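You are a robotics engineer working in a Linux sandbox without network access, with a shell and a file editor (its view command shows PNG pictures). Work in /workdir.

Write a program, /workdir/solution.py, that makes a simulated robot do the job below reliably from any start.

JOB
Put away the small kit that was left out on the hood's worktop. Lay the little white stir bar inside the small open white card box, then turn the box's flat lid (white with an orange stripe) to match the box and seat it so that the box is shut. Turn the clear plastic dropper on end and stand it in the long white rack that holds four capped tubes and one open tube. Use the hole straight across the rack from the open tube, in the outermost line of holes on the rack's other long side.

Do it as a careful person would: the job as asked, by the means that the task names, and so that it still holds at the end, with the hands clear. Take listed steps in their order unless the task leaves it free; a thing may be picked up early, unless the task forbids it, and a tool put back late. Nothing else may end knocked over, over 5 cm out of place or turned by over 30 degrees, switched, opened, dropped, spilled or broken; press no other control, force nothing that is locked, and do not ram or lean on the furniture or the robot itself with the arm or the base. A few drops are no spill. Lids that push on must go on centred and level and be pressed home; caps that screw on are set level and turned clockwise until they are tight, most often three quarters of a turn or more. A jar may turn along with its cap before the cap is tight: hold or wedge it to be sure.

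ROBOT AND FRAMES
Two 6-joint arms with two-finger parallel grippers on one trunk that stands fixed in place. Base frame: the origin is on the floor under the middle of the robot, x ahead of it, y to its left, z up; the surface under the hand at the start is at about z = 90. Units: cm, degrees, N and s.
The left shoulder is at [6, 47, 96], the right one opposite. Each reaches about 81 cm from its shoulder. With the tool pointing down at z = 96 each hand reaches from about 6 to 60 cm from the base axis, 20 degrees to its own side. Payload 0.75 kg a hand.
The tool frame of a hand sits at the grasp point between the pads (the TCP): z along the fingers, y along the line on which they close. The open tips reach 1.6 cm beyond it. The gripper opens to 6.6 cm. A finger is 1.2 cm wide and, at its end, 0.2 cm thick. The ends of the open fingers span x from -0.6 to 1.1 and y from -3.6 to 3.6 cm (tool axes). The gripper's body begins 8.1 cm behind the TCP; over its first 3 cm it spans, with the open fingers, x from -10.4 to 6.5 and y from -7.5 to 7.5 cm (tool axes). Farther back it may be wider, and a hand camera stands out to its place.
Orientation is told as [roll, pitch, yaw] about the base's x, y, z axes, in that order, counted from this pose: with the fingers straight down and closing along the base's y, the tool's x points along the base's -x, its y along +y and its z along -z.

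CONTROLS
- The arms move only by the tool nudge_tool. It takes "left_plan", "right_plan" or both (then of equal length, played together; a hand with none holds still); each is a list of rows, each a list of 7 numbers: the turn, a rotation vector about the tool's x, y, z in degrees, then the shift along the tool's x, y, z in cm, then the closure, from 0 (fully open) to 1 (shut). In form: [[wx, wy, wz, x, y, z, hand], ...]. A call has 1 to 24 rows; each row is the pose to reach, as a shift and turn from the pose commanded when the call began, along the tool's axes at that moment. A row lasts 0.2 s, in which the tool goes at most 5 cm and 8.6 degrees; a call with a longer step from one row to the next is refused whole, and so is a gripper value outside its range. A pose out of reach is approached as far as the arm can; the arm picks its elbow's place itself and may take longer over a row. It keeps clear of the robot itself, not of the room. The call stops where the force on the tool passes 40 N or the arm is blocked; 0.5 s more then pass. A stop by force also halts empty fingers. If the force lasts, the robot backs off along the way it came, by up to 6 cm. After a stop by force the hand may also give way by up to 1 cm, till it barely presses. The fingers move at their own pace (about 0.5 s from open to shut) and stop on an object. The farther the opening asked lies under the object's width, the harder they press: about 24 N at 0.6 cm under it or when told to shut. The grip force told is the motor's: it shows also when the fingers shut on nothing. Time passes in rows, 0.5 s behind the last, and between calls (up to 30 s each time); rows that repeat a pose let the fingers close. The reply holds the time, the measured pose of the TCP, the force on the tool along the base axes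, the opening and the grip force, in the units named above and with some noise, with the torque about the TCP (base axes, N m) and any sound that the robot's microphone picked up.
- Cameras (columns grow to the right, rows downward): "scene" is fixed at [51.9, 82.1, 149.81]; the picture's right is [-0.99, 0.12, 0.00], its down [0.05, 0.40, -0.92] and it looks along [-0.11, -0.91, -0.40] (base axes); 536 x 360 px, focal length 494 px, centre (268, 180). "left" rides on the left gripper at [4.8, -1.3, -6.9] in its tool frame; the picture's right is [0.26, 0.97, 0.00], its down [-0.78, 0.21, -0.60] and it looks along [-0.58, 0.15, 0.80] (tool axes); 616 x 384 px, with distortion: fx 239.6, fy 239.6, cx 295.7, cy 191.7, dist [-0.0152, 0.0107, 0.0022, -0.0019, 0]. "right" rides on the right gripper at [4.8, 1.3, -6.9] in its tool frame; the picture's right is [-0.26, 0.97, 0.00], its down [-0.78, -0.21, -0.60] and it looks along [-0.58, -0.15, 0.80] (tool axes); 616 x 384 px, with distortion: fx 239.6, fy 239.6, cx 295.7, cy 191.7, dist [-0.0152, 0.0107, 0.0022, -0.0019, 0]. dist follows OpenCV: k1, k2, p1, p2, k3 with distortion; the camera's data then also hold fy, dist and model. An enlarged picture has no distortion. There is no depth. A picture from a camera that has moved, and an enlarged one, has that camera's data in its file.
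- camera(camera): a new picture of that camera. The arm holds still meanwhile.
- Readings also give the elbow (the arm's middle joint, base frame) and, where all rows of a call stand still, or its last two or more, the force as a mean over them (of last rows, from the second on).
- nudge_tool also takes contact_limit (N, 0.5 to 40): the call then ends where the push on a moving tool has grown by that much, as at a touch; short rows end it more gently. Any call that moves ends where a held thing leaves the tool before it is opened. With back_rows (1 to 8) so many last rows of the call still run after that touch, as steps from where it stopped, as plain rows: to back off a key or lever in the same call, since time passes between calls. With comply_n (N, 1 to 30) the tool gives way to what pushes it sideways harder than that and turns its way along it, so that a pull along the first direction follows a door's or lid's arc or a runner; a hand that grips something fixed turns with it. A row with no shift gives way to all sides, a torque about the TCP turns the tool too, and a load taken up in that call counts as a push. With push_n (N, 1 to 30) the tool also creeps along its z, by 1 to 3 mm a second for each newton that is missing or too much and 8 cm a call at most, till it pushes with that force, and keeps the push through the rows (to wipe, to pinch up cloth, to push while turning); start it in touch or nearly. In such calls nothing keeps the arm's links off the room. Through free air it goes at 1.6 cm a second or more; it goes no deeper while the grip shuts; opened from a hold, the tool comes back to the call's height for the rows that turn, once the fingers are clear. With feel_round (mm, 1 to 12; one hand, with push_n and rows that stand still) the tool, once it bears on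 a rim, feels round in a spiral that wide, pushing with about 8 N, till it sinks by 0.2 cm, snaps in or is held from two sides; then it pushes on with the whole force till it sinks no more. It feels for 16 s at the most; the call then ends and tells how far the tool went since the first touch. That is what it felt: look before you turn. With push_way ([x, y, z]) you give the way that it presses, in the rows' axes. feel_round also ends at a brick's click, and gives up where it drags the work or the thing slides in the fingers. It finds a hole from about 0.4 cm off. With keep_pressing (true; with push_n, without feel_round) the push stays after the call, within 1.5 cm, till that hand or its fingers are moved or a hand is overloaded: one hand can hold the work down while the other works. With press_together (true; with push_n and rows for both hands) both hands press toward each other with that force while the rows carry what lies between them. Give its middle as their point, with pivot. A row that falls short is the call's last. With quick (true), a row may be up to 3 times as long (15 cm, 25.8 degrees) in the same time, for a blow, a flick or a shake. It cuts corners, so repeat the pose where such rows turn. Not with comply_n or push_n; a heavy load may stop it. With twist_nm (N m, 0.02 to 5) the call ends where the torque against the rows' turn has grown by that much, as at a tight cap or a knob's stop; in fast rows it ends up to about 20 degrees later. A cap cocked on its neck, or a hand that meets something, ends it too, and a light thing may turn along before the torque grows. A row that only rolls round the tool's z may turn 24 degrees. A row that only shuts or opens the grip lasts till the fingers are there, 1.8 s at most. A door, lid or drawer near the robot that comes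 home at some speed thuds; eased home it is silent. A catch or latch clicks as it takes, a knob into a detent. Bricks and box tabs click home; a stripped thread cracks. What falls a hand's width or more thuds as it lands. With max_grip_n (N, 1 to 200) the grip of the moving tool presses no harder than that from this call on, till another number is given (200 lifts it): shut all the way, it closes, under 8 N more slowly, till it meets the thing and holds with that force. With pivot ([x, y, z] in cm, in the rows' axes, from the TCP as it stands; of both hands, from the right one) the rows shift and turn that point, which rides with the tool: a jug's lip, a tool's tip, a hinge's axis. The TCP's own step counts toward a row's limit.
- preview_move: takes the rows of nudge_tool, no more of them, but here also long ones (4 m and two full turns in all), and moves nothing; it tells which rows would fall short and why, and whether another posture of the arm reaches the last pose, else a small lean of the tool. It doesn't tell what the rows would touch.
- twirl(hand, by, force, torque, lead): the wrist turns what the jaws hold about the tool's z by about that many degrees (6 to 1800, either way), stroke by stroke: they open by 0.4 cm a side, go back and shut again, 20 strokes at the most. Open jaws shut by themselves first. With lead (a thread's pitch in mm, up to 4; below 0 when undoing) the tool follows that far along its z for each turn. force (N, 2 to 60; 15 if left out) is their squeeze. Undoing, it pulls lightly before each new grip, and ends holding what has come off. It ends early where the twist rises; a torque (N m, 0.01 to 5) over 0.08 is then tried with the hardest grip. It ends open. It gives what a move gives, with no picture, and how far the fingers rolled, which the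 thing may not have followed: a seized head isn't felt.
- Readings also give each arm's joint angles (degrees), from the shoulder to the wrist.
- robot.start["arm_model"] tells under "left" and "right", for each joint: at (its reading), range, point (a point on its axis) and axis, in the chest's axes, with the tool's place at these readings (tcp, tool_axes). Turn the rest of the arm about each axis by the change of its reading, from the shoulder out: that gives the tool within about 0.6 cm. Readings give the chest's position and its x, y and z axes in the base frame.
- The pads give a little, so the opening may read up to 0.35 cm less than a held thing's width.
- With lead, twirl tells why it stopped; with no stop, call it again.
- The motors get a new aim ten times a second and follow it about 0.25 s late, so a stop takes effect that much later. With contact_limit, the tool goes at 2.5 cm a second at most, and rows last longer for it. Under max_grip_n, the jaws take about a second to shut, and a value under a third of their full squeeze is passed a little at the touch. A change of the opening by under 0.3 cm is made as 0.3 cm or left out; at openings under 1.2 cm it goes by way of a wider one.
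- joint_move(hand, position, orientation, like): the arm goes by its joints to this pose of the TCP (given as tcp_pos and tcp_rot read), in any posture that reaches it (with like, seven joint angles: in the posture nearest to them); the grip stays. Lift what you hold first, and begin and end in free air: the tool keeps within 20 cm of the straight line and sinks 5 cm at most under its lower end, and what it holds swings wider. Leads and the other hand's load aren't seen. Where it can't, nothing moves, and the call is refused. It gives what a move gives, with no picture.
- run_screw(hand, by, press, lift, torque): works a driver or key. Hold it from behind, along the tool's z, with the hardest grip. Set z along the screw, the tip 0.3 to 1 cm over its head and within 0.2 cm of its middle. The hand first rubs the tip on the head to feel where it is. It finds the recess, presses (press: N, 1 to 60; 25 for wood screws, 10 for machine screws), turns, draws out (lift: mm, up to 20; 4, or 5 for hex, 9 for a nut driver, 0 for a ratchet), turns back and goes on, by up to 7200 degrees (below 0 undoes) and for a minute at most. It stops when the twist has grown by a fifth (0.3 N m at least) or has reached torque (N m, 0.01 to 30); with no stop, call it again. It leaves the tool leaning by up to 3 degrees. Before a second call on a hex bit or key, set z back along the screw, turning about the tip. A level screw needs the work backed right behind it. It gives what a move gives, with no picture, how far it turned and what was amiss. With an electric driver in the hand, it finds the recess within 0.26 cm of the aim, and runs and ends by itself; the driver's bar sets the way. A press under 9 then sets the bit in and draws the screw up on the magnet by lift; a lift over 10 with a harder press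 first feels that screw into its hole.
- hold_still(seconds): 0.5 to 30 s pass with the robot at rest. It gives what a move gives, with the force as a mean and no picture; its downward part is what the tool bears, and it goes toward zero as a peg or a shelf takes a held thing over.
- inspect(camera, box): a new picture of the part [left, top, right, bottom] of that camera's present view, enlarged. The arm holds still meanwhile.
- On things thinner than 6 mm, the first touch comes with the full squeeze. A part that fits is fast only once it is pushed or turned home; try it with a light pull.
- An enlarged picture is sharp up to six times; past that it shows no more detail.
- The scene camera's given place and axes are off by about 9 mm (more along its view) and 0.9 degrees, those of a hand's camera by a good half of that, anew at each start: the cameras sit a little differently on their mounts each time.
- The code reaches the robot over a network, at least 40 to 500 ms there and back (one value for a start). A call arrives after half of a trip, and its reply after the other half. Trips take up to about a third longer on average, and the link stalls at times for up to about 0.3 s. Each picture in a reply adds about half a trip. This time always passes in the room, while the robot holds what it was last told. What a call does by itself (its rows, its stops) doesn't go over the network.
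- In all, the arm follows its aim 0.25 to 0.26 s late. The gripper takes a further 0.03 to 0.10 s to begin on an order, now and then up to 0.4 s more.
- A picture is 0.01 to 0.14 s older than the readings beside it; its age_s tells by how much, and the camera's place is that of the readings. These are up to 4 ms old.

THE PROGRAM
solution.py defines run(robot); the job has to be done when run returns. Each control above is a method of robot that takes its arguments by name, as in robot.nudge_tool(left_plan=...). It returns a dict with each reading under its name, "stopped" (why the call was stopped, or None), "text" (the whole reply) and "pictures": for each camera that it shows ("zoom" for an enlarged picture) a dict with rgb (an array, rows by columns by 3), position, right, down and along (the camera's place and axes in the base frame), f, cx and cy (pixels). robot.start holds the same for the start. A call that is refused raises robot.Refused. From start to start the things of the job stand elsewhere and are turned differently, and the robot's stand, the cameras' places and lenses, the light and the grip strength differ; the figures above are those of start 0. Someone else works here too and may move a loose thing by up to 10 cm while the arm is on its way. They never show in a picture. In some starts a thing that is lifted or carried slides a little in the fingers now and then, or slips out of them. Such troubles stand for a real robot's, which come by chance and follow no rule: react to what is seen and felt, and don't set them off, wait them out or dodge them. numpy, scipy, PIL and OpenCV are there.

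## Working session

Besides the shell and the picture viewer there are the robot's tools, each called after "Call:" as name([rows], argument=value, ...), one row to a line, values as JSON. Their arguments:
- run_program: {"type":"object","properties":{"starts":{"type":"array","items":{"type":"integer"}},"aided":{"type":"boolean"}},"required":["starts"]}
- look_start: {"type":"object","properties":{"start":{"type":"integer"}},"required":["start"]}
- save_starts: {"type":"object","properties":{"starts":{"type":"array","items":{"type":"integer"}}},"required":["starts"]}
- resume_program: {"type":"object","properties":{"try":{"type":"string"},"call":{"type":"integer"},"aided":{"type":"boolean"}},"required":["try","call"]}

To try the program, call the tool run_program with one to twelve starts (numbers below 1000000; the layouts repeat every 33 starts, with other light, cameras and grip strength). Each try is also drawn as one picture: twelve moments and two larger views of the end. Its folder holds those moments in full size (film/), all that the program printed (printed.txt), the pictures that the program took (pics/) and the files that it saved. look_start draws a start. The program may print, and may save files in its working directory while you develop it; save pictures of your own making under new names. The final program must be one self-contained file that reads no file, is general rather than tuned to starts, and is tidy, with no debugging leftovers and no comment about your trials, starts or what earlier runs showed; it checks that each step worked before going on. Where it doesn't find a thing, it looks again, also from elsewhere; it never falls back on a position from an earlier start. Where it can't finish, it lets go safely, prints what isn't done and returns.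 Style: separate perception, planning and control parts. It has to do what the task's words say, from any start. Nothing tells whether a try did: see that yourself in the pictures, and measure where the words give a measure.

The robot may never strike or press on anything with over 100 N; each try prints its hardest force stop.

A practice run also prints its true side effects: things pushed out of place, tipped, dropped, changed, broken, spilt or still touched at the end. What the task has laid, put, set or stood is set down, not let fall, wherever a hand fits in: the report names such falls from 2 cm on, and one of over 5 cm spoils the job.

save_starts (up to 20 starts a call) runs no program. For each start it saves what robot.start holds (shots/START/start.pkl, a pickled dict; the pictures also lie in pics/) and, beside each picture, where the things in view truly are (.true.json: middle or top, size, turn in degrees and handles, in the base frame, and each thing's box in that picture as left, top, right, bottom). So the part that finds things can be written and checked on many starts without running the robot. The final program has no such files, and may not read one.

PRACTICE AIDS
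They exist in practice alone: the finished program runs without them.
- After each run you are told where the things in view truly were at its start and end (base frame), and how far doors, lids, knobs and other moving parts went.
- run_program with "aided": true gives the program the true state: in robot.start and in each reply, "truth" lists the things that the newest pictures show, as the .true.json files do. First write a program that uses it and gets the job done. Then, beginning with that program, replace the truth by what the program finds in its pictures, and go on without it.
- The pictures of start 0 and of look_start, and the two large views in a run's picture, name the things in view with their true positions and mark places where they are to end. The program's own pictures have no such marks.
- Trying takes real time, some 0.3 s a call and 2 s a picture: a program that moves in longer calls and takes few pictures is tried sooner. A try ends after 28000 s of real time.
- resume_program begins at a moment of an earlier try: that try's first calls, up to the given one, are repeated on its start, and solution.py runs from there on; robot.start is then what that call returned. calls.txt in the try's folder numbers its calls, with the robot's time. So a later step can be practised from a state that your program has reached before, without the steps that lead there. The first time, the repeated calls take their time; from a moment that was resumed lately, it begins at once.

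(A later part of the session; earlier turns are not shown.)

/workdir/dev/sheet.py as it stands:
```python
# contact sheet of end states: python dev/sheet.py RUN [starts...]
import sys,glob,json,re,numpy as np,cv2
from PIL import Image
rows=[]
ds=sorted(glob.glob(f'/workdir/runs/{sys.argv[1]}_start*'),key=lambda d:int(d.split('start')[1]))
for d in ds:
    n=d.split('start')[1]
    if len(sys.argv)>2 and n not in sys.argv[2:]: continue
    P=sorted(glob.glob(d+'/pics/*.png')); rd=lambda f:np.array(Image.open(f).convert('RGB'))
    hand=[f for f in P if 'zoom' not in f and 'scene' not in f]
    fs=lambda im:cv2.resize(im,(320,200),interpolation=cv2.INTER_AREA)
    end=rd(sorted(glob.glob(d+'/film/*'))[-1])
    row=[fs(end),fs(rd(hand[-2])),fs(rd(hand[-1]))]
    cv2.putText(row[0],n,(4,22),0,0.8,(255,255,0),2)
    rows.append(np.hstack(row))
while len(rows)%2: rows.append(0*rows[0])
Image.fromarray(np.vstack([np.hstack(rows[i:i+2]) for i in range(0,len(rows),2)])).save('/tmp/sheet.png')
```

Call:
run_program(starts=[129,130,131,132,133,134,135,136,137,138,139,140])

```text
start 129: the program ran to its end; ended at 391 s after 212 calls; force stops 0; side effects: none; picture: runs/057_start129/film.png
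truly, at the start (base frame, cm): stir bar middle [40.3, -16.9, 90.5], turned -25.0 degrees; indicator paper box middle [39.2, -9.5, 91.3], turned -7.0 degrees; dropper middle [49.9, -12.5, 90.7], turned 99.0 degrees; sample rack front hole top [65.2, -11.5, 90.5], turned -92.0 degrees; heat knob middle [37.9, -26.5, 96.6], turned to 0.0 degrees (shut 0.0, open 270.0); large flask middle [49.8, -31.0, 110.1], turned -104.0 degrees; thermometer middle [49.8, -31.4, 116.6], turned -135.0 degrees; hotplate stirrer middle [46.3, -31.2, 115.0], turned -90.0 degrees; small beaker middle [65.0, 46.0, 93.6], turned -125.0 degrees; box lid middle [43.0, 0.0, 90.1], turned -90.0 degrees; teaspoon middle [63.5, 65.5, 90.7], turned -84.0 degrees; battery balance tare key middle [70.1, 54.0, 93.6], slid to -0.0 (shut 0.0, open 0.2); rubber stopper middle [66.0, 22.0, 103.7], turned -60.0 degrees; mixer switch middle [70.1, 32.6, 92.9], turned to -11.0 degrees (shut -11.0, open 11.0); small flask middle [66.0, 22.0, 96.8], turned -60.0 degrees; mixer cup middle [77.0, 35.0, 100.0], slid to -0.0 (shut 0.0, open 0.4)
truly, at the end (base frame, cm): indicator paper box middle [39.1, -9.5, 91.3], turned -8.0 degrees; dropper middle [64.6, -10.8, 98.3], turned -101.0 degrees; sample rack front hole top [65.2, -11.4, 90.5], turned -92.0 degrees; stir knob middle [37.9, -36.0, 96.6], turned to 90.0 degrees (shut 0.0, open 270.0); heat knob middle [37.9, -26.5, 96.6], turned to 0.0 degrees (shut 0.0, open 270.0); hotplate power switch middle [44.9, -39.3, 92.9], turned to 11.0 degrees (shut -11.0, open 11.0); large flask middle [49.8, -31.0, 110.1], turned -104.0 degrees; thermometer middle [49.8, -31.4, 116.6], turned -135.0 degrees; hotplate stirrer middle [46.3, -31.2, 115.0], turned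 -90.0 degrees; box lid middle [39.1, -9.5, 92.9], turned -7.0 degrees; filter flask middle [46.9, -68.6, 99.6], turned -131.0 degrees
truly, parts that move: heat knob turns from 0 (shut) to 270 (open) degrees: 0 at the start, 0 to 0 on the way, 0 at the end; battery balance tare key slides from 0 (shut) to 2 (open) mm: -0 at the start, -0 to -0 on the way, -0 at the end; mixer switch turns from -11 (shut) to 11 (open) degrees: -11 at the start, -11 to -11 on the way, -11 at the end; mixer cup slides from 0 (shut) to 4 (open) mm: -0 at the start, -0 to -0 on the way, -0 at the end; stir knob turns from 0 (shut) to 270 (open) degrees: 90 at the start, 90 to 90 on the way, 90 at the end; hotplate power switch turns from -11 (shut) to 11 (open) degrees: 11 at the start, 11 to 11 on the way, 11 at the end

start 130: the program ran to its end; ended at 479 s after 255 calls; force stops 0; side effects: none; picture: runs/057_start130/film.png
truly, at the start (base frame, cm): stir bar middle [34.1, -9.0, 90.5], turned 164.0 degrees; indicator paper box middle [32.6, 6.1, 91.4], turned 76.0 degrees; dropper middle [47.9, 0.2, 90.7], turned -124.0 degrees; sample rack front hole top [60.2, -1.5, 90.5], turned -92.0 degrees; heat knob middle [32.9, -16.5, 96.6], turned to 0.0 degrees (shut 0.0, open 270.0); large flask middle [44.8, -21.0, 110.1], turned -104.0 degrees; thermometer middle [44.8, -21.4, 116.6], turned -135.0 degrees; stir knob middle [32.9, -26.0, 96.6], turned to 90.0 degrees (shut 0.0, open 270.0); hotplate stirrer middle [41.3, -21.2, 115.0], turned -90.0 degrees; box lid middle [38.0, 10.0, 90.1], turned -90.0 degrees; tube cap middle [65.7, -9.3, 99.9], turned -115.0 degrees; tube cap middle [65.8, -7.4, 99.9], turned -70.0 degrees; tube cap middle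 [65.8, -5.5, 99.9], turned -105.0 degrees; tube cap middle [65.9, -3.6, 99.9], turned -120.0 degrees; sample tube middle [65.7, -9.3, 95.3], turned -115.0 degrees; sample tube middle [65.8, -7.4, 95.3], turned -70.0 degrees
truly, at the end (base frame, cm): stir bar middle [32.7, 2.8, 90.9], turned -104.0 degrees; indicator paper box middle [32.6, 2.7, 91.4], turned 76.0 degrees; dropper middle [59.5, -0.8, 98.2], turned -82.0 degrees; sample rack front hole top [60.2, -1.3, 90.5], turned -92.0 degrees; stir knob middle [32.9, -26.0, 96.6], turned to 90.0 degrees (shut 0.0, open 270.0); funnel clamp middle [38.7, -62.1, 111.0], turned -131.0 degrees; heat knob middle [32.9, -16.5, 96.6], turned to 0.0 degrees (shut 0.0, open 270.0); funnel adaptor middle [41.2, -59.3, 107.9], turned -131.0 degrees; stand clamp jaw middle [42.7, -57.4, 110.9], turned to 0.3 degrees (shut 0.0, open 55.0); hotplate power switch middle [39.9, -29.2, 92.9], turned to 11.0 degrees (shut -11.0, open 11.0); filter funnel middle [41.5, -58.7, 118.7], turned -104.0 degrees; large flask middle [44.8, -21.0, 110.1], turned -104.0 degrees; thermometer middle [44.8, -21.4, 116.6], turned -135.0 degrees; filter flask middle [41.9, -58.6, 99.6], turned -131.0 degrees; hotplate stirrer middle [41.3, -21.2, 115.0], turned -90.0 degrees; retort stand middle [42.9, -56.5, 121.0], turned -90.0 degrees
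truly, parts that move: heat knob turns from 0 (shut) to 270 (open) degrees: 0 at the start, 0 to 0 on the way, 0 at the end; stir knob turns from 0 (shut) to 270 (open) degrees: 90 at the start, 90 to 90 on the way, 90 at the end; stand clamp jaw turns from 0 (shut) to 55 (open) degrees: 0.3 at the start, 0.3 to 0.3 on the way, 0.3 at the end; stand clamp thumb screw turns from 0 (shut) to 720 (open) degrees: 0 at the start, 0 to 0 on the way, 0 at the end; hotplate power switch turns from -11 (shut) to 11 (open) degrees: 11 at the start, 11 to 11 on the way, 11 at the end

start 131: the program ran to its end; ended at 378 s after 190 calls; force stops 0; side effects: none; picture: runs/057_start131/film.png
truly, at the start (base frame, cm): stir bar middle [37.8, 29.7, 90.5], turned 109.0 degrees; indicator paper box middle [40.6, 39.8, 91.3], turned -175.0 degrees; dropper middle [48.9, 35.7, 90.7], turned -95.0 degrees; sample rack front hole top [60.2, 38.5, 90.5], turned -92.0 degrees; box lid middle [38.0, 50.0, 90.1], turned -90.0 degrees; pump plug middle [19.1, -60.5, 98.5], turned -117.0 degrees; pliers handle middle [36.3, -46.7, 90.6], turned to 0.0 degrees (shut 0.0, open 24.0); spout cap middle [51.5, -51.4, 103.2], turned -172.0 degrees; pliers middle [37.4, -44.0, 90.7], turned 178.0 degrees; funnel clamp middle [38.7, -22.1, 111.0], turned -131.0 degrees; white wipe middle [39.2, -53.6, 90.1], its own corners [[33.6, -50.9, 90.1], [33.9, -50.9, 90.2], [44.8, -51.2, 90.2], [44.5, -51.2, 90.1]], 55% lying open; spare hose middle [33.1, -36.2, 89.1]; heat knob middle [32.9, 23.5, 96.6], turned to 0.0 degrees (shut 0.0, open 270.0); wash bottle middle [51.4, -50.7, 95.6], turned -172.0 degrees; filter funnel middle [41.5, -18.8, 118.7], turned -104.0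 degrees; funnel adaptor middle [41.2, -19.3, 107.9], turned -131.0 degrees
truly, at the end (base frame, cm): indicator paper box middle [36.3, 43.1, 91.3], turned -175.0 degrees; dropper middle [59.6, 39.2, 98.3], turned -107.0 degrees; sample rack front hole top [60.1, 38.6, 90.5], turned -92.0 degrees; cold water valve middle [18.0, -60.1, 113.5], turned to 180.0 degrees (shut 0.0, open 180.0); pump plug middle [19.1, -60.5, 98.5], turned -117.0 degrees; box lid middle [36.3, 43.1, 92.9], turned -175.0 degrees; pliers handle middle [36.3, -46.7, 90.6], turned to 0.0 degrees (shut 0.0, open 24.0); pliers middle [37.4, -44.0, 90.7], turned 178.0 degrees; heat knob middle [32.9, 23.5, 96.6], turned to 0.0 degrees (shut 0.0, open 270.0); spare hose middle [33.1, -36.2, 89.1]; white wipe middle [39.2, -53.6, 90.1], its own corners [[33.6, -50.9, 90.1], [33.9, -50.9, 90.2], [44.8, -51.2, 90.2], [44.5, -51.2, 90.1]], 55% lying open; extension lead plug middle [20.7, -78.0, 101.5], turned -90.0 degrees; spare lead plug middle [20.7, -78.0, 97.5], turned -90.0 degrees; funnel clamp middle [38.7, -22.1, 111.0], turned -131.0 degrees; stir knob middle [32.9, 14.0, 96.6], turned to 90.0 degrees (shut 0.0, open 270.0); spout cap middle [51.5, -51.4, 103.2], turned -172.0 degrees
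truly, parts that move: pliers handle turns from 0 (shut) to 24 (open) degrees: 0 at the start, 0 to 0 on the way, 0 at the end; heat knob turns from 0 (shut) to 270 (open) degrees: 0 at the start, 0 to 0 on the way, 0 at the end; stir knob turns from 0 (shut) to 270 (open) degrees: 90 at the start, 90 to 90 on the way, 90 at the end; cold water valve turns from 0 (shut) to 180 (open) degrees: 180 at the start, 180 to 180 on the way, 180 at the end; nitrogen valve turns from 0 (shut) to 180 (open) degrees: -0 at the start, -0 to -0 on the way, -0 at the end

start 132: the program ran to its end; ended at 430 s after 230 calls; force stops 0; side effects: none; picture: runs/057_start132/film.png
truly, at the start (base frame, cm): stir bar middle [40.9, -21.4, 90.5], turned -82.0 degrees; indicator paper box middle [48.1, -19.7, 91.3], turned -141.0 degrees; dropper middle [55.0, -13.0, 90.7], turned -90.0 degrees; sample rack front hole top [65.2, -16.5, 90.5], turned -92.0 degrees; heat knob middle [37.9, -31.5, 96.6], turned to 0.0 degrees (shut 0.0, open 270.0); large flask middle [49.8, -36.0, 110.1], turned -104.0 degrees; stir knob middle [37.9, -41.0, 96.6], turned to 90.0 degrees (shut 0.0, open 270.0); thermometer middle [49.8, -36.4, 116.6], turned -135.0 degrees; hotplate stirrer middle [46.3, -36.2, 115.0], turned -90.0 degrees; small beaker middle [65.0, 41.0, 93.6], turned -125.0 degrees; box lid middle [43.0, -5.0, 90.1], turned -90.0 degrees; teaspoon middle [63.5, 60.5, 90.7], turned -84.0 degrees; battery balance tare key middle [70.1, 49.1, 93.6], slid to -0.0 (shut 0.0, open 0.2); tube cap middle [70.7, -24.3, 99.9], turned -115.0 degrees; tube cap middle [70.8, -22.4, 99.9], turned -70.0 degrees; rubber stopper middle [66.0, 17.0, 103.7], turned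 -60.0 degrees
truly, at the end (base frame, cm): indicator paper box middle [45.4, -13.2, 91.3], turned -142.0 degrees; dropper middle [64.5, -15.7, 98.2], turned -120.0 degrees; sample rack front hole top [65.1, -16.3, 90.5], turned -92.0 degrees; stir knob middle [37.9, -41.0, 96.6], turned to 90.0 degrees (shut 0.0, open 270.0); heat knob middle [37.9, -31.5, 96.6], turned to 0.0 degrees (shut 0.0, open 270.0); large flask middle [49.8, -36.0, 110.1], turned -104.0 degrees; thermometer middle [49.8, -36.4, 116.6], turned -135.0 degrees; hotplate stirrer middle [46.3, -36.2, 115.0], turned -90.0 degrees; funnel adaptor middle [46.2, -74.3, 107.9], turned -131.0 degrees; filter funnel middle [46.5, -73.7, 118.7], turned -104.0 degrees; funnel clamp middle [43.7, -77.1, 111.0], turned -131.0 degrees
truly, parts that move: heat knob turns from 0 (shut) to 270 (open) degrees: 0 at the start, 0 to 0 on the way, 0 at the end; stir knob turns from 0 (shut) to 270 (open) degrees: 90 at the start, 90 to 90 on the way, 90 at the end; battery balance tare key slides from 0 (shut) to 2 (open) mm: -0 at the start, -0 to -0 on the way, -0 at the end

start 133: the program ran to its end; ended at 357 s after 198 calls; force stops 0; side effects: none; picture: runs/057_start133/film.png
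truly, at the start (base frame, cm): stir bar middle [36.7, -6.6, 90.5], turned -83.0 degrees; indicator paper box middle [47.9, -13.3, 91.3], turned -154.0 degrees; dropper middle [45.1, 0.0, 90.7], turned 95.0 degrees; sample rack front hole top [60.2, -11.5, 90.5], turned -92.0 degrees; large flask middle [44.8, -31.0, 110.1], turned -104.0 degrees; thermometer middle [44.8, -31.4, 116.6], turned -135.0 degrees; heat knob middle [32.9, -26.5, 96.6], turned to 0.0 degrees (shut 0.0, open 270.0); stir knob middle [32.9, -36.0, 96.6], turned to 90.0 degrees (shut 0.0, open 270.0); hotplate stirrer middle [41.3, -31.2, 115.0], turned -90.0 degrees; small beaker middle [60.0, 46.0, 93.6], turned -125.0 degrees; battery balance tare key middle [65.1, 54.1, 93.6], slid to -0.0 (shut 0.0, open 0.2); teaspoon middle [58.5, 65.5, 90.7], turned -84.0 degrees; box lid middle [38.0, 0.0, 90.1], turned -90.0 degrees; rubber stopper middle [61.0, 22.0, 103.7], turned -60.0 degrees; tube cap middle [65.7, -19.3, 99.9], turned -115.0 degrees; tube cap middle [65.8, -17.4, 99.9], turned -70.0 degrees
truly, at the end (base frame, cm): indicator paper box middle [48.1, -13.1, 91.3], turned -154.0 degrees; dropper middle [59.4, -10.7, 98.2], turned -58.0 degrees; sample rack front hole top [60.2, -11.4, 90.5], turned -92.0 degrees; stir knob middle [32.9, -36.0, 96.6], turned to 90.0 degrees (shut 0.0, open 270.0); heat knob middle [32.9, -26.5, 96.6], turned to 0.0 degrees (shut 0.0, open 270.0); hotplate power switch middle [39.9, -39.2, 92.9], turned to 11.0 degrees (shut -11.0, open 11.0); large flask middle [44.8, -31.0, 110.1], turned -104.0 degrees; thermometer middle [44.8, -31.4, 116.6], turned -135.0 degrees; hotplate stirrer middle [41.3, -31.2, 115.0], turned -90.0 degrees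; filter flask middle [41.9, -68.6, 99.6], turned -131.0 degrees; retort stand middle [42.9, -66.5, 121.0], turned -90.0 degrees
truly, parts that move: heat knob turns from 0 (shut) to 270 (open) degrees: 0 at the start, 0 to 0 on the way, 0 at the end; stir knob turns from 0 (shut) to 270 (open) degrees: 90 at the start, 90 to 90 on the way, 90 at the end; battery balance tare key slides from 0 (shut) to 2 (open) mm: -0 at the start, -0 to -0 on the way, -0 at the end; stand clamp jaw turns from 0 (shut) to 55 (open) degrees: 0.3 at the start, 0.3 to 0.3 on the way, 0.3 at the end; hotplate power switch turns from -11 (shut) to 11 (open) degrees: 11 at the start, 11 to 11 on the way, 11 at the end

start 134: the program ran to its end; ended at 360 s after 191 calls; force stops 0; side effects: none; picture: runs/057_start134/film.png
truly, at the start (base frame, cm): stir bar middle [42.5, -24.3, 90.5], turned 31.0 degrees; indicator paper box middle [33.3, -12.7, 91.4], turned 163.0 degrees; dropper middle [48.0, -13.3, 90.7], turned 56.0 degrees; sample rack front hole top [60.2, -16.5, 90.5], turned -92.0 degrees; heat knob middle [32.9, -31.5, 96.6], turned to 0.0 degrees (shut 0.0, open 270.0); large flask middle [44.8, -36.0, 110.1], turned -104.0 degrees; thermometer middle [44.8, -36.4, 116.6], turned -135.0 degrees; stir knob middle [32.9, -41.0, 96.6], turned to 90.0 degrees (shut 0.0, open 270.0); hotplate stirrer middle [41.3, -36.2, 115.0], turned -90.0 degrees; small beaker middle [60.0, 41.0, 93.6], turned -125.0 degrees; teaspoon middle [58.5, 60.5, 90.7], turned -84.0 degrees; box lid middle [38.0, -5.0, 90.1], turned -90.0 degrees; battery balance tare key middle [65.1, 49.1, 93.6], slid to -0.0 (shut 0.0, open 0.2); tube cap middle [65.7, -24.3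, 99.9], turned -115.0 degrees; tube cap middle [65.8, -22.4, 99.9], turned -70.0 degrees; tube cap middle [65.8, -20.5, 99.9], turned -105.0 degrees
truly, at the end (base frame, cm): indicator paper box middle [33.6, -12.5, 91.4], turned 164.0 degrees; dropper middle [59.7, -15.7, 98.3], turned -115.0 degrees; sample rack front hole top [60.2, -16.3, 90.5], turned -92.0 degrees; stir knob middle [32.9, -41.0, 96.6], turned to 90.0 degrees (shut 0.0, open 270.0); heat knob middle [32.9, -31.5, 96.6], turned to 0.0 degrees (shut 0.0, open 270.0); large flask middle [44.8, -36.0, 110.1], turned -104.0 degrees; thermometer middle [44.8, -36.4, 116.6], turned -135.0 degrees; hotplate power switch middle [39.9, -44.2, 92.9], turned to 11.0 degrees (shut -11.0, open 11.0); hotplate stirrer middle [41.3, -36.2, 115.0], turned -90.0 degrees; box lid middle [33.6, -12.5, 92.9], turned -17.0 degrees; filter flask middle [41.9, -73.6, 99.6], turned -131.0 degrees; retort stand middle [42.9, -71.5, 121.0], turned -90.0 degrees
truly, parts that move: heat knob turns from 0 (shut) to 270 (open) degrees: 0 at the start, 0 to 0 on the way, 0 at the end; stir knob turns from 0 (shut) to 270 (open) degrees: 90 at the start, 90 to 90 on the way, 90 at the end; battery balance tare key slides from 0 (shut) to 2 (open) mm: -0 at the start, -0 to -0 on the way, -0 at the end; hotplate power switch turns from -11 (shut) to 11 (open) degrees: 11 at the start, 11 to 11 on the way, 11 at the end

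start 135: the program ran to its end; ended at 393 s after 222 calls; force stops 0; side effects: none; picture: runs/057_start135/film.png
truly, at the start (base frame, cm): stir bar middle [41.7, -25.5, 90.5], turned -17.0 degrees; indicator paper box middle [42.8, -10.6, 91.3], turned -180.0 degrees; dropper middle [39.3, -15.5, 90.7], turned 2.0 degrees; sample rack front hole top [60.2, -16.5, 90.5], turned -92.0 degrees; large flask middle [44.8, -36.0, 110.1], turned -104.0 degrees; heat knob middle [32.9, -31.5, 96.6], turned to 0.0 degrees (shut 0.0, open 270.0); stir knob middle [32.9, -41.0, 96.6], turned to 90.0 degrees (shut 0.0, open 270.0); hotplate stirrer middle [41.3, -36.2, 115.0], turned -90.0 degrees; box lid middle [38.0, -5.0, 90.1], turned -90.0 degrees; small beaker middle [60.0, 41.0, 93.6], turned -125.0 degrees; tube cap middle [65.7, -24.3, 99.9], turned -115.0 degrees; tube cap middle [65.8, -22.4, 99.9], turned -70.0 degrees; tube cap middle [65.8, -20.5, 99.9], turned -105.0 degrees; tube cap middle [65.9, -18.6, 99.9], turned -120.0 degrees; teaspoon middle [58.5, 60.5, 90.7], turned -84.0 degrees; sample tube middle [65.7, -24.3, 95.3], turned -115.0 degrees
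truly, at the end (base frame, cm): indicator paper box middle [42.9, -10.4, 91.3], turned -179.0 degrees; dropper middle [59.7, -15.7, 98.2], turned -117.0 degrees; sample rack front hole top [60.2, -16.4, 90.5], turned -92.0 degrees; stir knob middle [32.9, -41.0, 96.6], turned to 90.0 degrees (shut 0.0, open 270.0); heat knob middle [32.9, -31.5, 96.6], turned to 0.0 degrees (shut 0.0, open 270.0); large flask middle [44.8, -36.0, 110.1], turned -104.0 degrees; hotplate stirrer middle [41.3, -36.2, 115.0], turned -90.0 degrees; funnel adaptor middle [41.2, -74.3, 107.9], turned -131.0 degrees; filter flask middle [41.9, -73.6, 99.6], turned -131.0 degrees; retort stand middle [42.9, -71.5, 121.0], turned -90.0 degrees
truly, parts that move: heat knob turns from 0 (shut) to 270 (open) degrees: 0 at the start, 0 to 0 on the way, 0 at the end; stir knob turns from 0 (shut) to 270 (open) degrees: 90 at the start, 90 to 90 on the way, 90 at the end
Trying again: a move was cut short (stopped in row 12 (right hand): the held thing left the tool; the commanded pose is now the measured one).

start 136: the program ran to its end; ended at 375 s after 211 calls; force stops 0; side effects: none; picture: runs/057_start136/film.png
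truly, at the start (base frame, cm): stir bar middle [47.1, -18.7, 90.5], turned 174.0 degrees; indicator paper box middle [46.5, -8.7, 91.3], turned 61.0 degrees; dropper middle [57.3, -9.8, 90.7], turned -95.0 degrees; sample rack front hole top [70.2, -11.5, 90.5], turned -92.0 degrees; heat knob middle [42.9, -26.5, 96.6], turned to 0.0 degrees (shut 0.0, open 270.0); stir knob middle [42.9, -36.0, 96.6], turned to 90.0 degrees (shut 0.0, open 270.0); large flask middle [54.8, -31.0, 110.1], turned -104.0 degrees; thermometer middle [54.8, -31.4, 116.6], turned -135.0 degrees; hotplate stirrer middle [51.3, -31.2, 115.0], turned -90.0 degrees; small beaker middle [70.0, 46.0, 93.6], turned -125.0 degrees; box lid middle [48.0, 0.0, 90.1], turned -90.0 degrees; teaspoon middle [68.5, 65.5, 90.7], turned -84.0 degrees; battery balance tare key middle [75.1, 54.1, 93.6], slid to -0.0 (shut 0.0, open 0.2); rubber stopper middle [71.0, 22.0, 103.7], turned -60.0 degrees; mixer switch middle [75.1, 32.6, 92.9], turned to -11.0 degrees (shut -11.0, open 11.0); small flask middle [71.0, 22.0, 96.8], turned -60.0 degrees
truly, at the end (base frame, cm): indicator paper box middle [46.6, -8.6, 91.3], turned 60.0 degrees; dropper middle [69.8, -10.7, 98.3], turned -103.0 degrees; sample rack front hole top [70.2, -11.3, 90.5], turned -92.0 degrees; stir knob middle [42.9, -36.0, 96.6], turned to 90.0 degrees (shut 0.0, open 270.0); heat knob middle [42.9, -26.5, 96.6], turned to 0.0 degrees (shut 0.0, open 270.0); hotplate power switch middle [49.9, -39.2, 92.9], turned to 11.0 degrees (shut -11.0, open 11.0); large flask middle [54.8, -31.0, 110.1], turned -104.0 degrees; thermometer middle [54.8, -31.4, 116.6], turned -135.0 degrees; hotplate stirrer middle [51.3, -31.2,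 115.0], turned -90.0 degrees; funnel clamp middle [48.7, -72.1, 111.0], turned -131.0 degrees; funnel adaptor middle [51.2, -69.3, 107.9], turned -131.0 degrees
truly, parts that move: heat knob turns from 0 (shut) to 270 (open) degrees: 0 at the start, 0 to 0 on the way, 0 at the end; stir knob turns from 0 (shut) to 270 (open) degrees: 90 at the start, 90 to 90 on the way, 90 at the end; battery balance tare key slides from 0 (shut) to 2 (open) mm: -0 at the start, -0 to -0 on the way, -0 at the end; mixer switch turns from -11 (shut) to 11 (open) degrees: -11 at the start, -11 to -11 on the way, -11 at the end; hotplate power switch turns from -11 (shut) to 11 (open) degrees: 11 at the start, 11 to 11 on the way, 11 at the end

start 137: the program ran to its end; ended at 346 s after 186 calls; force stops 0; side effects: none; picture: runs/057_start137/film.png
truly, at the start (base frame, cm): stir bar middle [31.8, -6.6, 90.5], turned -151.0 degrees; indicator paper box middle [38.7, -1.4, 91.3], turned -94.0 degrees; dropper middle [47.1, -2.9, 90.7], turned -66.0 degrees; sample rack front hole top [60.2, -1.5, 90.5], turned -92.0 degrees; heat knob middle [32.9, -16.5, 96.6], turned to 0.0 degrees (shut 0.0, open 270.0); large flask middle [44.8, -21.0, 110.1], turned -104.0 degrees; thermometer middle [44.8, -21.4, 116.6], turned -135.0 degrees; stir knob middle [32.9, -26.0, 96.6], turned to 90.0 degrees (shut 0.0, open 270.0); hotplate stirrer middle [41.3, -21.2, 115.0], turned -90.0 degrees; rubber stopper middle [61.0, 32.0, 103.7], turned -60.0 degrees; box lid middle [38.0, 10.0, 90.1], turned -90.0 degrees; small flask middle [61.0, 32.0, 96.8], turned -60.0 degrees; tube cap middle [65.9, -3.6, 99.9], turned -120.0 degrees; sample rack middle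 [63.1, -0.7, 92.6], turned -92.0 degrees; blank tube middle [65.9, -1.7, 94.5], turned -90.0 degrees; tube cap middle [65.8, -5.5, 99.9], turned -105.0 degrees
truly, at the end (base frame, cm): indicator paper box middle [38.7, -1.3, 91.3], turned -94.0 degrees; dropper middle [59.4, -0.8, 98.2], turned -61.0 degrees; sample rack front hole top [60.2, -1.4, 90.5], turned -92.0 degrees; stir knob middle [32.9, -26.0, 96.6], turned to 90.0 degrees (shut 0.0, open 270.0); funnel clamp middle [38.7, -62.1, 111.0], turned -131.0 degrees; funnel adaptor middle [41.2, -59.3, 107.9], turned -131.0 degrees; heat knob middle [32.9, -16.5, 96.6], turned to 0.0 degrees (shut 0.0, open 270.0); stand clamp jaw middle [42.7, -57.4, 110.9], turned to 0.3 degrees (shut 0.0, open 55.0); hotplate power switch middle [39.9, -29.3, 92.9], turned to 11.0 degrees (shut -11.0, open 11.0); filter funnel middle [41.5, -58.8, 118.7], turned -104.0 degrees; large flask middle [44.8, -21.0, 110.1], turned -104.0 degrees; thermometer middle [44.8, -21.4, 116.6], turned -135.0 degrees; filter flask middle [41.9, -58.6, 99.6], turned -131.0 degrees; hotplate stirrer middle [41.3, -21.2, 115.0], turned -90.0 degrees; retort stand middle [42.9, -56.5, 121.0], turned -90.0 degrees
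truly, parts that move: heat knob turns from 0 (shut) to 270 (open) degrees: 0 at the start, 0 to 0 on the way, 0 at the end; stir knob turns from 0 (shut) to 270 (open) degrees: 90 at the start, 90 to 90 on the way, 90 at the end; stand clamp jaw turns from 0 (shut) to 55 (open) degrees: 0.3 at the start, 0.3 to 0.3 on the way, 0.3 at the end; hotplate power switch turns from -11 (shut) to 11 (open) degrees: 11 at the start, 11 to 11 on the way, 11 at the end

start 138: the program ran to its end; ended at 484 s after 275 calls; force stops 0; side effects: none; picture: runs/057_start138/film.png
truly, at the start (base frame, cm): stir bar middle [36.1, -11.3, 90.5], turned 89.0 degrees; indicator paper box middle [48.3, -15.3, 91.3], turned 101.0 degrees; dropper middle [55.0, -13.0, 90.7], turned -90.0 degrees; sample rack front hole top [65.2, -16.5, 90.5], turned -92.0 degrees; heat knob middle [37.9, -31.5, 96.6], turned to 0.0 degrees (shut 0.0, open 270.0); large flask middle [49.8, -36.0, 110.1], turned -104.0 degrees; thermometer middle [49.8, -36.4, 116.6], turned -135.0 degrees; stir knob middle [37.9, -41.0, 96.6], turned to 90.0 degrees (shut 0.0, open 270.0); hotplate stirrer middle [46.3, -36.2, 115.0], turned -90.0 degrees; small beaker middle [65.0, 41.0, 93.6], turned -125.0 degrees; box lid middle [43.0, -5.0, 90.1], turned -90.0 degrees; teaspoon middle [63.5, 60.5, 90.7], turned -84.0 degrees; battery balance tare key middle [70.1, 49.1, 93.6], slid to -0.0 (shut 0.0, open 0.2); tube cap middle [70.7, -24.3, 99.9], turned -115.0 degrees; tube cap middle [70.8, -22.4, 99.9], turned -70.0 degrees; tube cap middle [70.8, -20.5, 99.9], turned -105.0 degrees
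truly, at the end (base frame, cm): indicator paper box middle [48.6, -15.2, 91.3], turned 101.0 degrees; dropper middle [64.7, -15.7, 98.3], turned -128.0 degrees; sample rack front hole top [65.2, -16.3, 90.5], turned -92.0 degrees; stir knob middle [37.9, -41.0, 96.6], turned to 90.0 degrees (shut 0.0, open 270.0); heat knob middle [37.9, -31.5, 96.6], turned to 0.0 degrees (shut 0.0, open 270.0); large flask middle [49.8, -36.0, 110.1], turned -104.0 degrees; thermometer middle [49.8, -36.4, 116.6], turned -135.0 degrees; hotplate stirrer middle [46.3, -36.2, 115.0], turned -90.0 degrees
truly, parts that move: heat knob turns from 0 (shut) to 270 (open) degrees: 0 at the start, 0 to 0 on the way, 0 at the end; stir knob turns from 0 (shut) to 270 (open) degrees: 90 at the start, 90 to 90 on the way, 90 at the end; battery balance tare key slides from 0 (shut) to 2 (open) mm: -0 at the start, -0 to -0 on the way, -0 at the end
Trying again: a move was cut short (stopped in row 6 (right hand): the held thing left the tool; the commanded pose is now the measured one).
Trying again: a move was cut short (stopped in row 17 (right hand): the held thing left the tool; the commanded pose is now the measured one).

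start 139: the program ran to its end; ended at 335 s after 179 calls; force stops 0; side effects: none; picture: runs/057_start139/film.png
truly, at the start (base frame, cm): stir bar middle [42.0, -23.3, 90.5], turned 19.0 degrees; indicator paper box middle [43.9, -16.0, 91.3], turned -98.0 degrees; dropper middle [51.0, -10.2, 90.7], turned 73.0 degrees; sample rack front hole top [65.2, -16.5, 90.5], turned -92.0 degrees; heat knob middle [37.9, -31.5, 96.6], turned to 0.0 degrees (shut 0.0, open 270.0); large flask middle [49.8, -36.0, 110.1], turned -104.0 degrees; stir knob middle [37.9, -41.0, 96.6], turned to 90.0 degrees (shut 0.0, open 270.0); thermometer middle [49.8, -36.4, 116.6], turned -135.0 degrees; hotplate stirrer middle [46.3, -36.2, 115.0], turned -90.0 degrees; box lid middle [43.0, -5.0, 90.1], turned -90.0 degrees; small beaker middle [65.0, 41.0, 93.6], turned -125.0 degrees; teaspoon middle [63.5, 60.5, 90.7], turned -84.0 degrees; battery balance tare key middle [70.1, 49.0, 93.6], slid to -0.0 (shut 0.0, open 0.2); mixer switch middle [70.1, 27.6, 92.9], turned to -11.0 degrees (shut -11.0, open 11.0); rubber stopper middle [66.0, 17.0, 103.7], turned -60.0 degrees; medium beaker middle [68.0, 73.0, 94.8], turned -62.0 degrees
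truly, at the end (base frame, cm): indicator paper box middle [39.7, -12.7, 91.3], turned -102.0 degrees; dropper middle [64.8, -15.8, 98.2], turned -115.0 degrees; sample rack front hole top [65.2, -16.5, 90.5], turned -92.0 degrees; stir knob middle [37.9, -41.0, 96.6], turned to 90.0 degrees (shut 0.0, open 270.0); heat knob middle [37.9, -31.5, 96.6], turned to 0.0 degrees (shut 0.0, open 270.0); large flask middle [49.8, -36.0, 110.1], turned -104.0 degrees; hotplate power switch middle [44.9, -44.3, 92.9], turned to 11.0 degrees (shut -11.0, open 11.0); thermometer middle [49.8, -36.4, 116.6], turned -135.0 degrees; hotplate stirrer middle [46.3, -36.2, 115.0], turned -90.0 degrees; box lid middle [39.7, -12.7, 92.9], turned -102.0 degrees; funnel clamp middle [43.7, -77.1, 111.0], turned -131.0 degrees
truly, parts that move: heat knob turns from 0 (shut) to 270 (open) degrees: 0 at the start, 0 to 0 on the way, 0 at the end; stir knob turns from 0 (shut) to 270 (open) degrees: 90 at the start, 90 to 90 on the way, 90 at the end; battery balance tare key slides from 0 (shut) to 2 (open) mm: -0 at the start, -0 to -0 on the way, -0 at the end; mixer switch turns from -11 (shut) to 11 (open) degrees: -11 at the start, -11 to -11 on the way, -11 at the end; hotplate power switch turns from -11 (shut) to 11 (open) degrees: 11 at the start, 11 to 11 on the way, 11 at the end

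start 140: the program ran to its end; ended at 447 s after 168 calls; force stops 0; side effects: none; picture: runs/057_start140/film.png
truly, at the start (base frame, cm): stir bar middle [41.8, -8.4, 90.5], turned 148.0 degrees; indicator paper box middle [46.2, 9.4, 91.3], turned -3.0 degrees; dropper middle [48.9, -1.9, 90.7], turned -93.0 degrees; sample rack front hole top [60.2, -1.5, 90.5], turned -92.0 degrees; heat knob middle [32.9, -16.5, 96.6], turned to 0.0 degrees (shut 0.0, open 270.0); large flask middle [44.8, -21.0, 110.1], turned -104.0 degrees; thermometer middle [44.8, -21.4, 116.6], turned -135.0 degrees; rubber stopper middle [61.0, 32.0, 103.7], turned -60.0 degrees; stir knob middle [32.9, -26.0, 96.6], turned to 90.0 degrees (shut 0.0, open 270.0); box lid middle [38.0, 10.0, 90.1], turned -90.0 degrees; hotplate stirrer middle [41.3, -21.2, 115.0], turned -90.0 degrees; small flask middle [61.0, 32.0, 96.8], turned -60.0 degrees; mixer switch middle [65.1, 42.6, 92.9], turned to -11.0 degrees (shut -11.0, open 11.0); tube cap middle [65.8, -7.4, 99.9], turned -70.0 degrees; tube cap middle [65.7, -9.3, 99.9], turned -115.0 degrees; tube cap middle [65.8, -5.5, 99.9], turned -105.0 degrees
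truly, at the end (base frame, cm): stir bar middle [41.8, -8.4, 90.5], turned 148.0 degrees; indicator paper box middle [46.9, 18.4, 91.3], turned -4.0 degrees; dropper middle [48.9, -1.9, 90.7], turned -93.0 degrees; sample rack front hole top [60.2, -1.5, 90.5], turned -92.0 degrees; stir knob middle [32.9, -26.0, 96.6], turned to 90.0 degrees (shut 0.0, open 270.0); heat knob middle [32.9, -16.5, 96.6], turned to 0.0 degrees (shut 0.0, open 270.0); funnel clamp middle [38.7, -62.1, 111.0], turned -131.0 degrees; large flask middle [44.8, -21.0, 110.1], turned -104.0 degrees; funnel adaptor middle [41.2, -59.3, 107.9], turned -131.0 degrees; thermometer middle [44.8, -21.4, 116.6], turned -135.0 degrees; stand clamp jaw middle [42.7, -57.4, 110.9], turned to 0.3 degrees (shut 0.0, open 55.0); filter funnel middle [41.5, -58.7, 118.7], turned -104.0 degrees; hotplate stirrer middle [41.3, -21.2, 115.0], turned -90.0 degrees; filter flask middle [41.9, -58.6, 99.6], turned -131.0 degrees; retort stand middle [42.9, -56.5, 121.0], turned -90.0 degrees; box lid middle [38.0, 10.0, 90.1], turned -90.0 degrees
truly, parts that move: heat knob turns from 0 (shut) to 270 (open) degrees: 0 at the start, 0 to 0 on the way, 0 at the end; stir knob turns from 0 (shut) to 270 (open) degrees: 90 at the start, 90 to 90 on the way, 90 at the end; mixer switch turns from -11 (shut) to 11 (open) degrees: -11 at the start, -11 to -11 on the way, -11 at the end; stand clamp jaw turns from 0 (shut) to 55 (open) degrees: 0.3 at the start, 0.3 to 0.3 on the way, 0.3 at the end
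Trying again: no grip takes the box to its place.
Trying again: no grip takes the stir bar to its place.
Trying again: no grip takes the stir bar to its place.
Trying again: no grip takes the stir bar to its place.
Trying again: no grip takes the stir bar to its place.
Trying again: no grip takes the stir bar to its place.
Trying again: no grip takes the stir bar to its place.
Trying again: no grip takes the stir bar to its place.
Trying again: no grip takes the stir bar to its place.
Trying again: no grip takes the stir bar to its place.
Trying again: no grip takes the stir bar to its place.
Trying again: no grip takes the stir bar to its place.
Trying again: no grip takes the stir bar to its place.
Giving up, as no grip takes the stir bar to its place. Not done: laying the stir bar in the box, shutting the box with its lid, standing the dropper in the rack.
```

```bash
cd /workdir; md5sum solution.py tmp/solution_057.py; python dev/sheet.py 057; ls runs/057_start140; cat runs/057_start140/printed.txt; wc -l src/*
```

```text
4f34c9aab8340c29e852859c5bc50353  solution.py
4f34c9aab8340c29e852859c5bc50353  tmp/solution_057.py
calls.txt
film
film.png
pics
printed.txt
solution.py
Trying again: no grip takes the box to its place.
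Trying again: no grip takes the stir bar to its place.
Trying again: no grip takes the stir bar to its place.
Trying again: no grip takes the stir bar to its place.
Trying again: no grip takes the stir bar to its place.
Trying again: no grip takes the stir bar to its place.
Trying again: no grip takes the stir bar to its place.
Trying again: no grip takes the stir bar to its place.
Trying again: no grip takes the stir bar to its place.
Trying again: no grip takes the stir bar to its place.
Trying again: no grip takes the stir bar to its place.
Trying again: no grip takes the stir bar to its place.
Trying again: no grip takes the stir bar to its place.
Giving up, as no grip takes the stir bar to its place. Not done: laying the stir bar in the box, shutting the box with its lid, standing the dropper in the rack.
    24 src/p0_head.py
   151 src/p1_geometry.py
   247 src/p2_picture.py
   557 src/p3_shapes.py
   293 src/p4_world.py
   496 src/p5_planning.py
   211 src/p6_control.py
   532 src/p7_job.py
  2511 total
```

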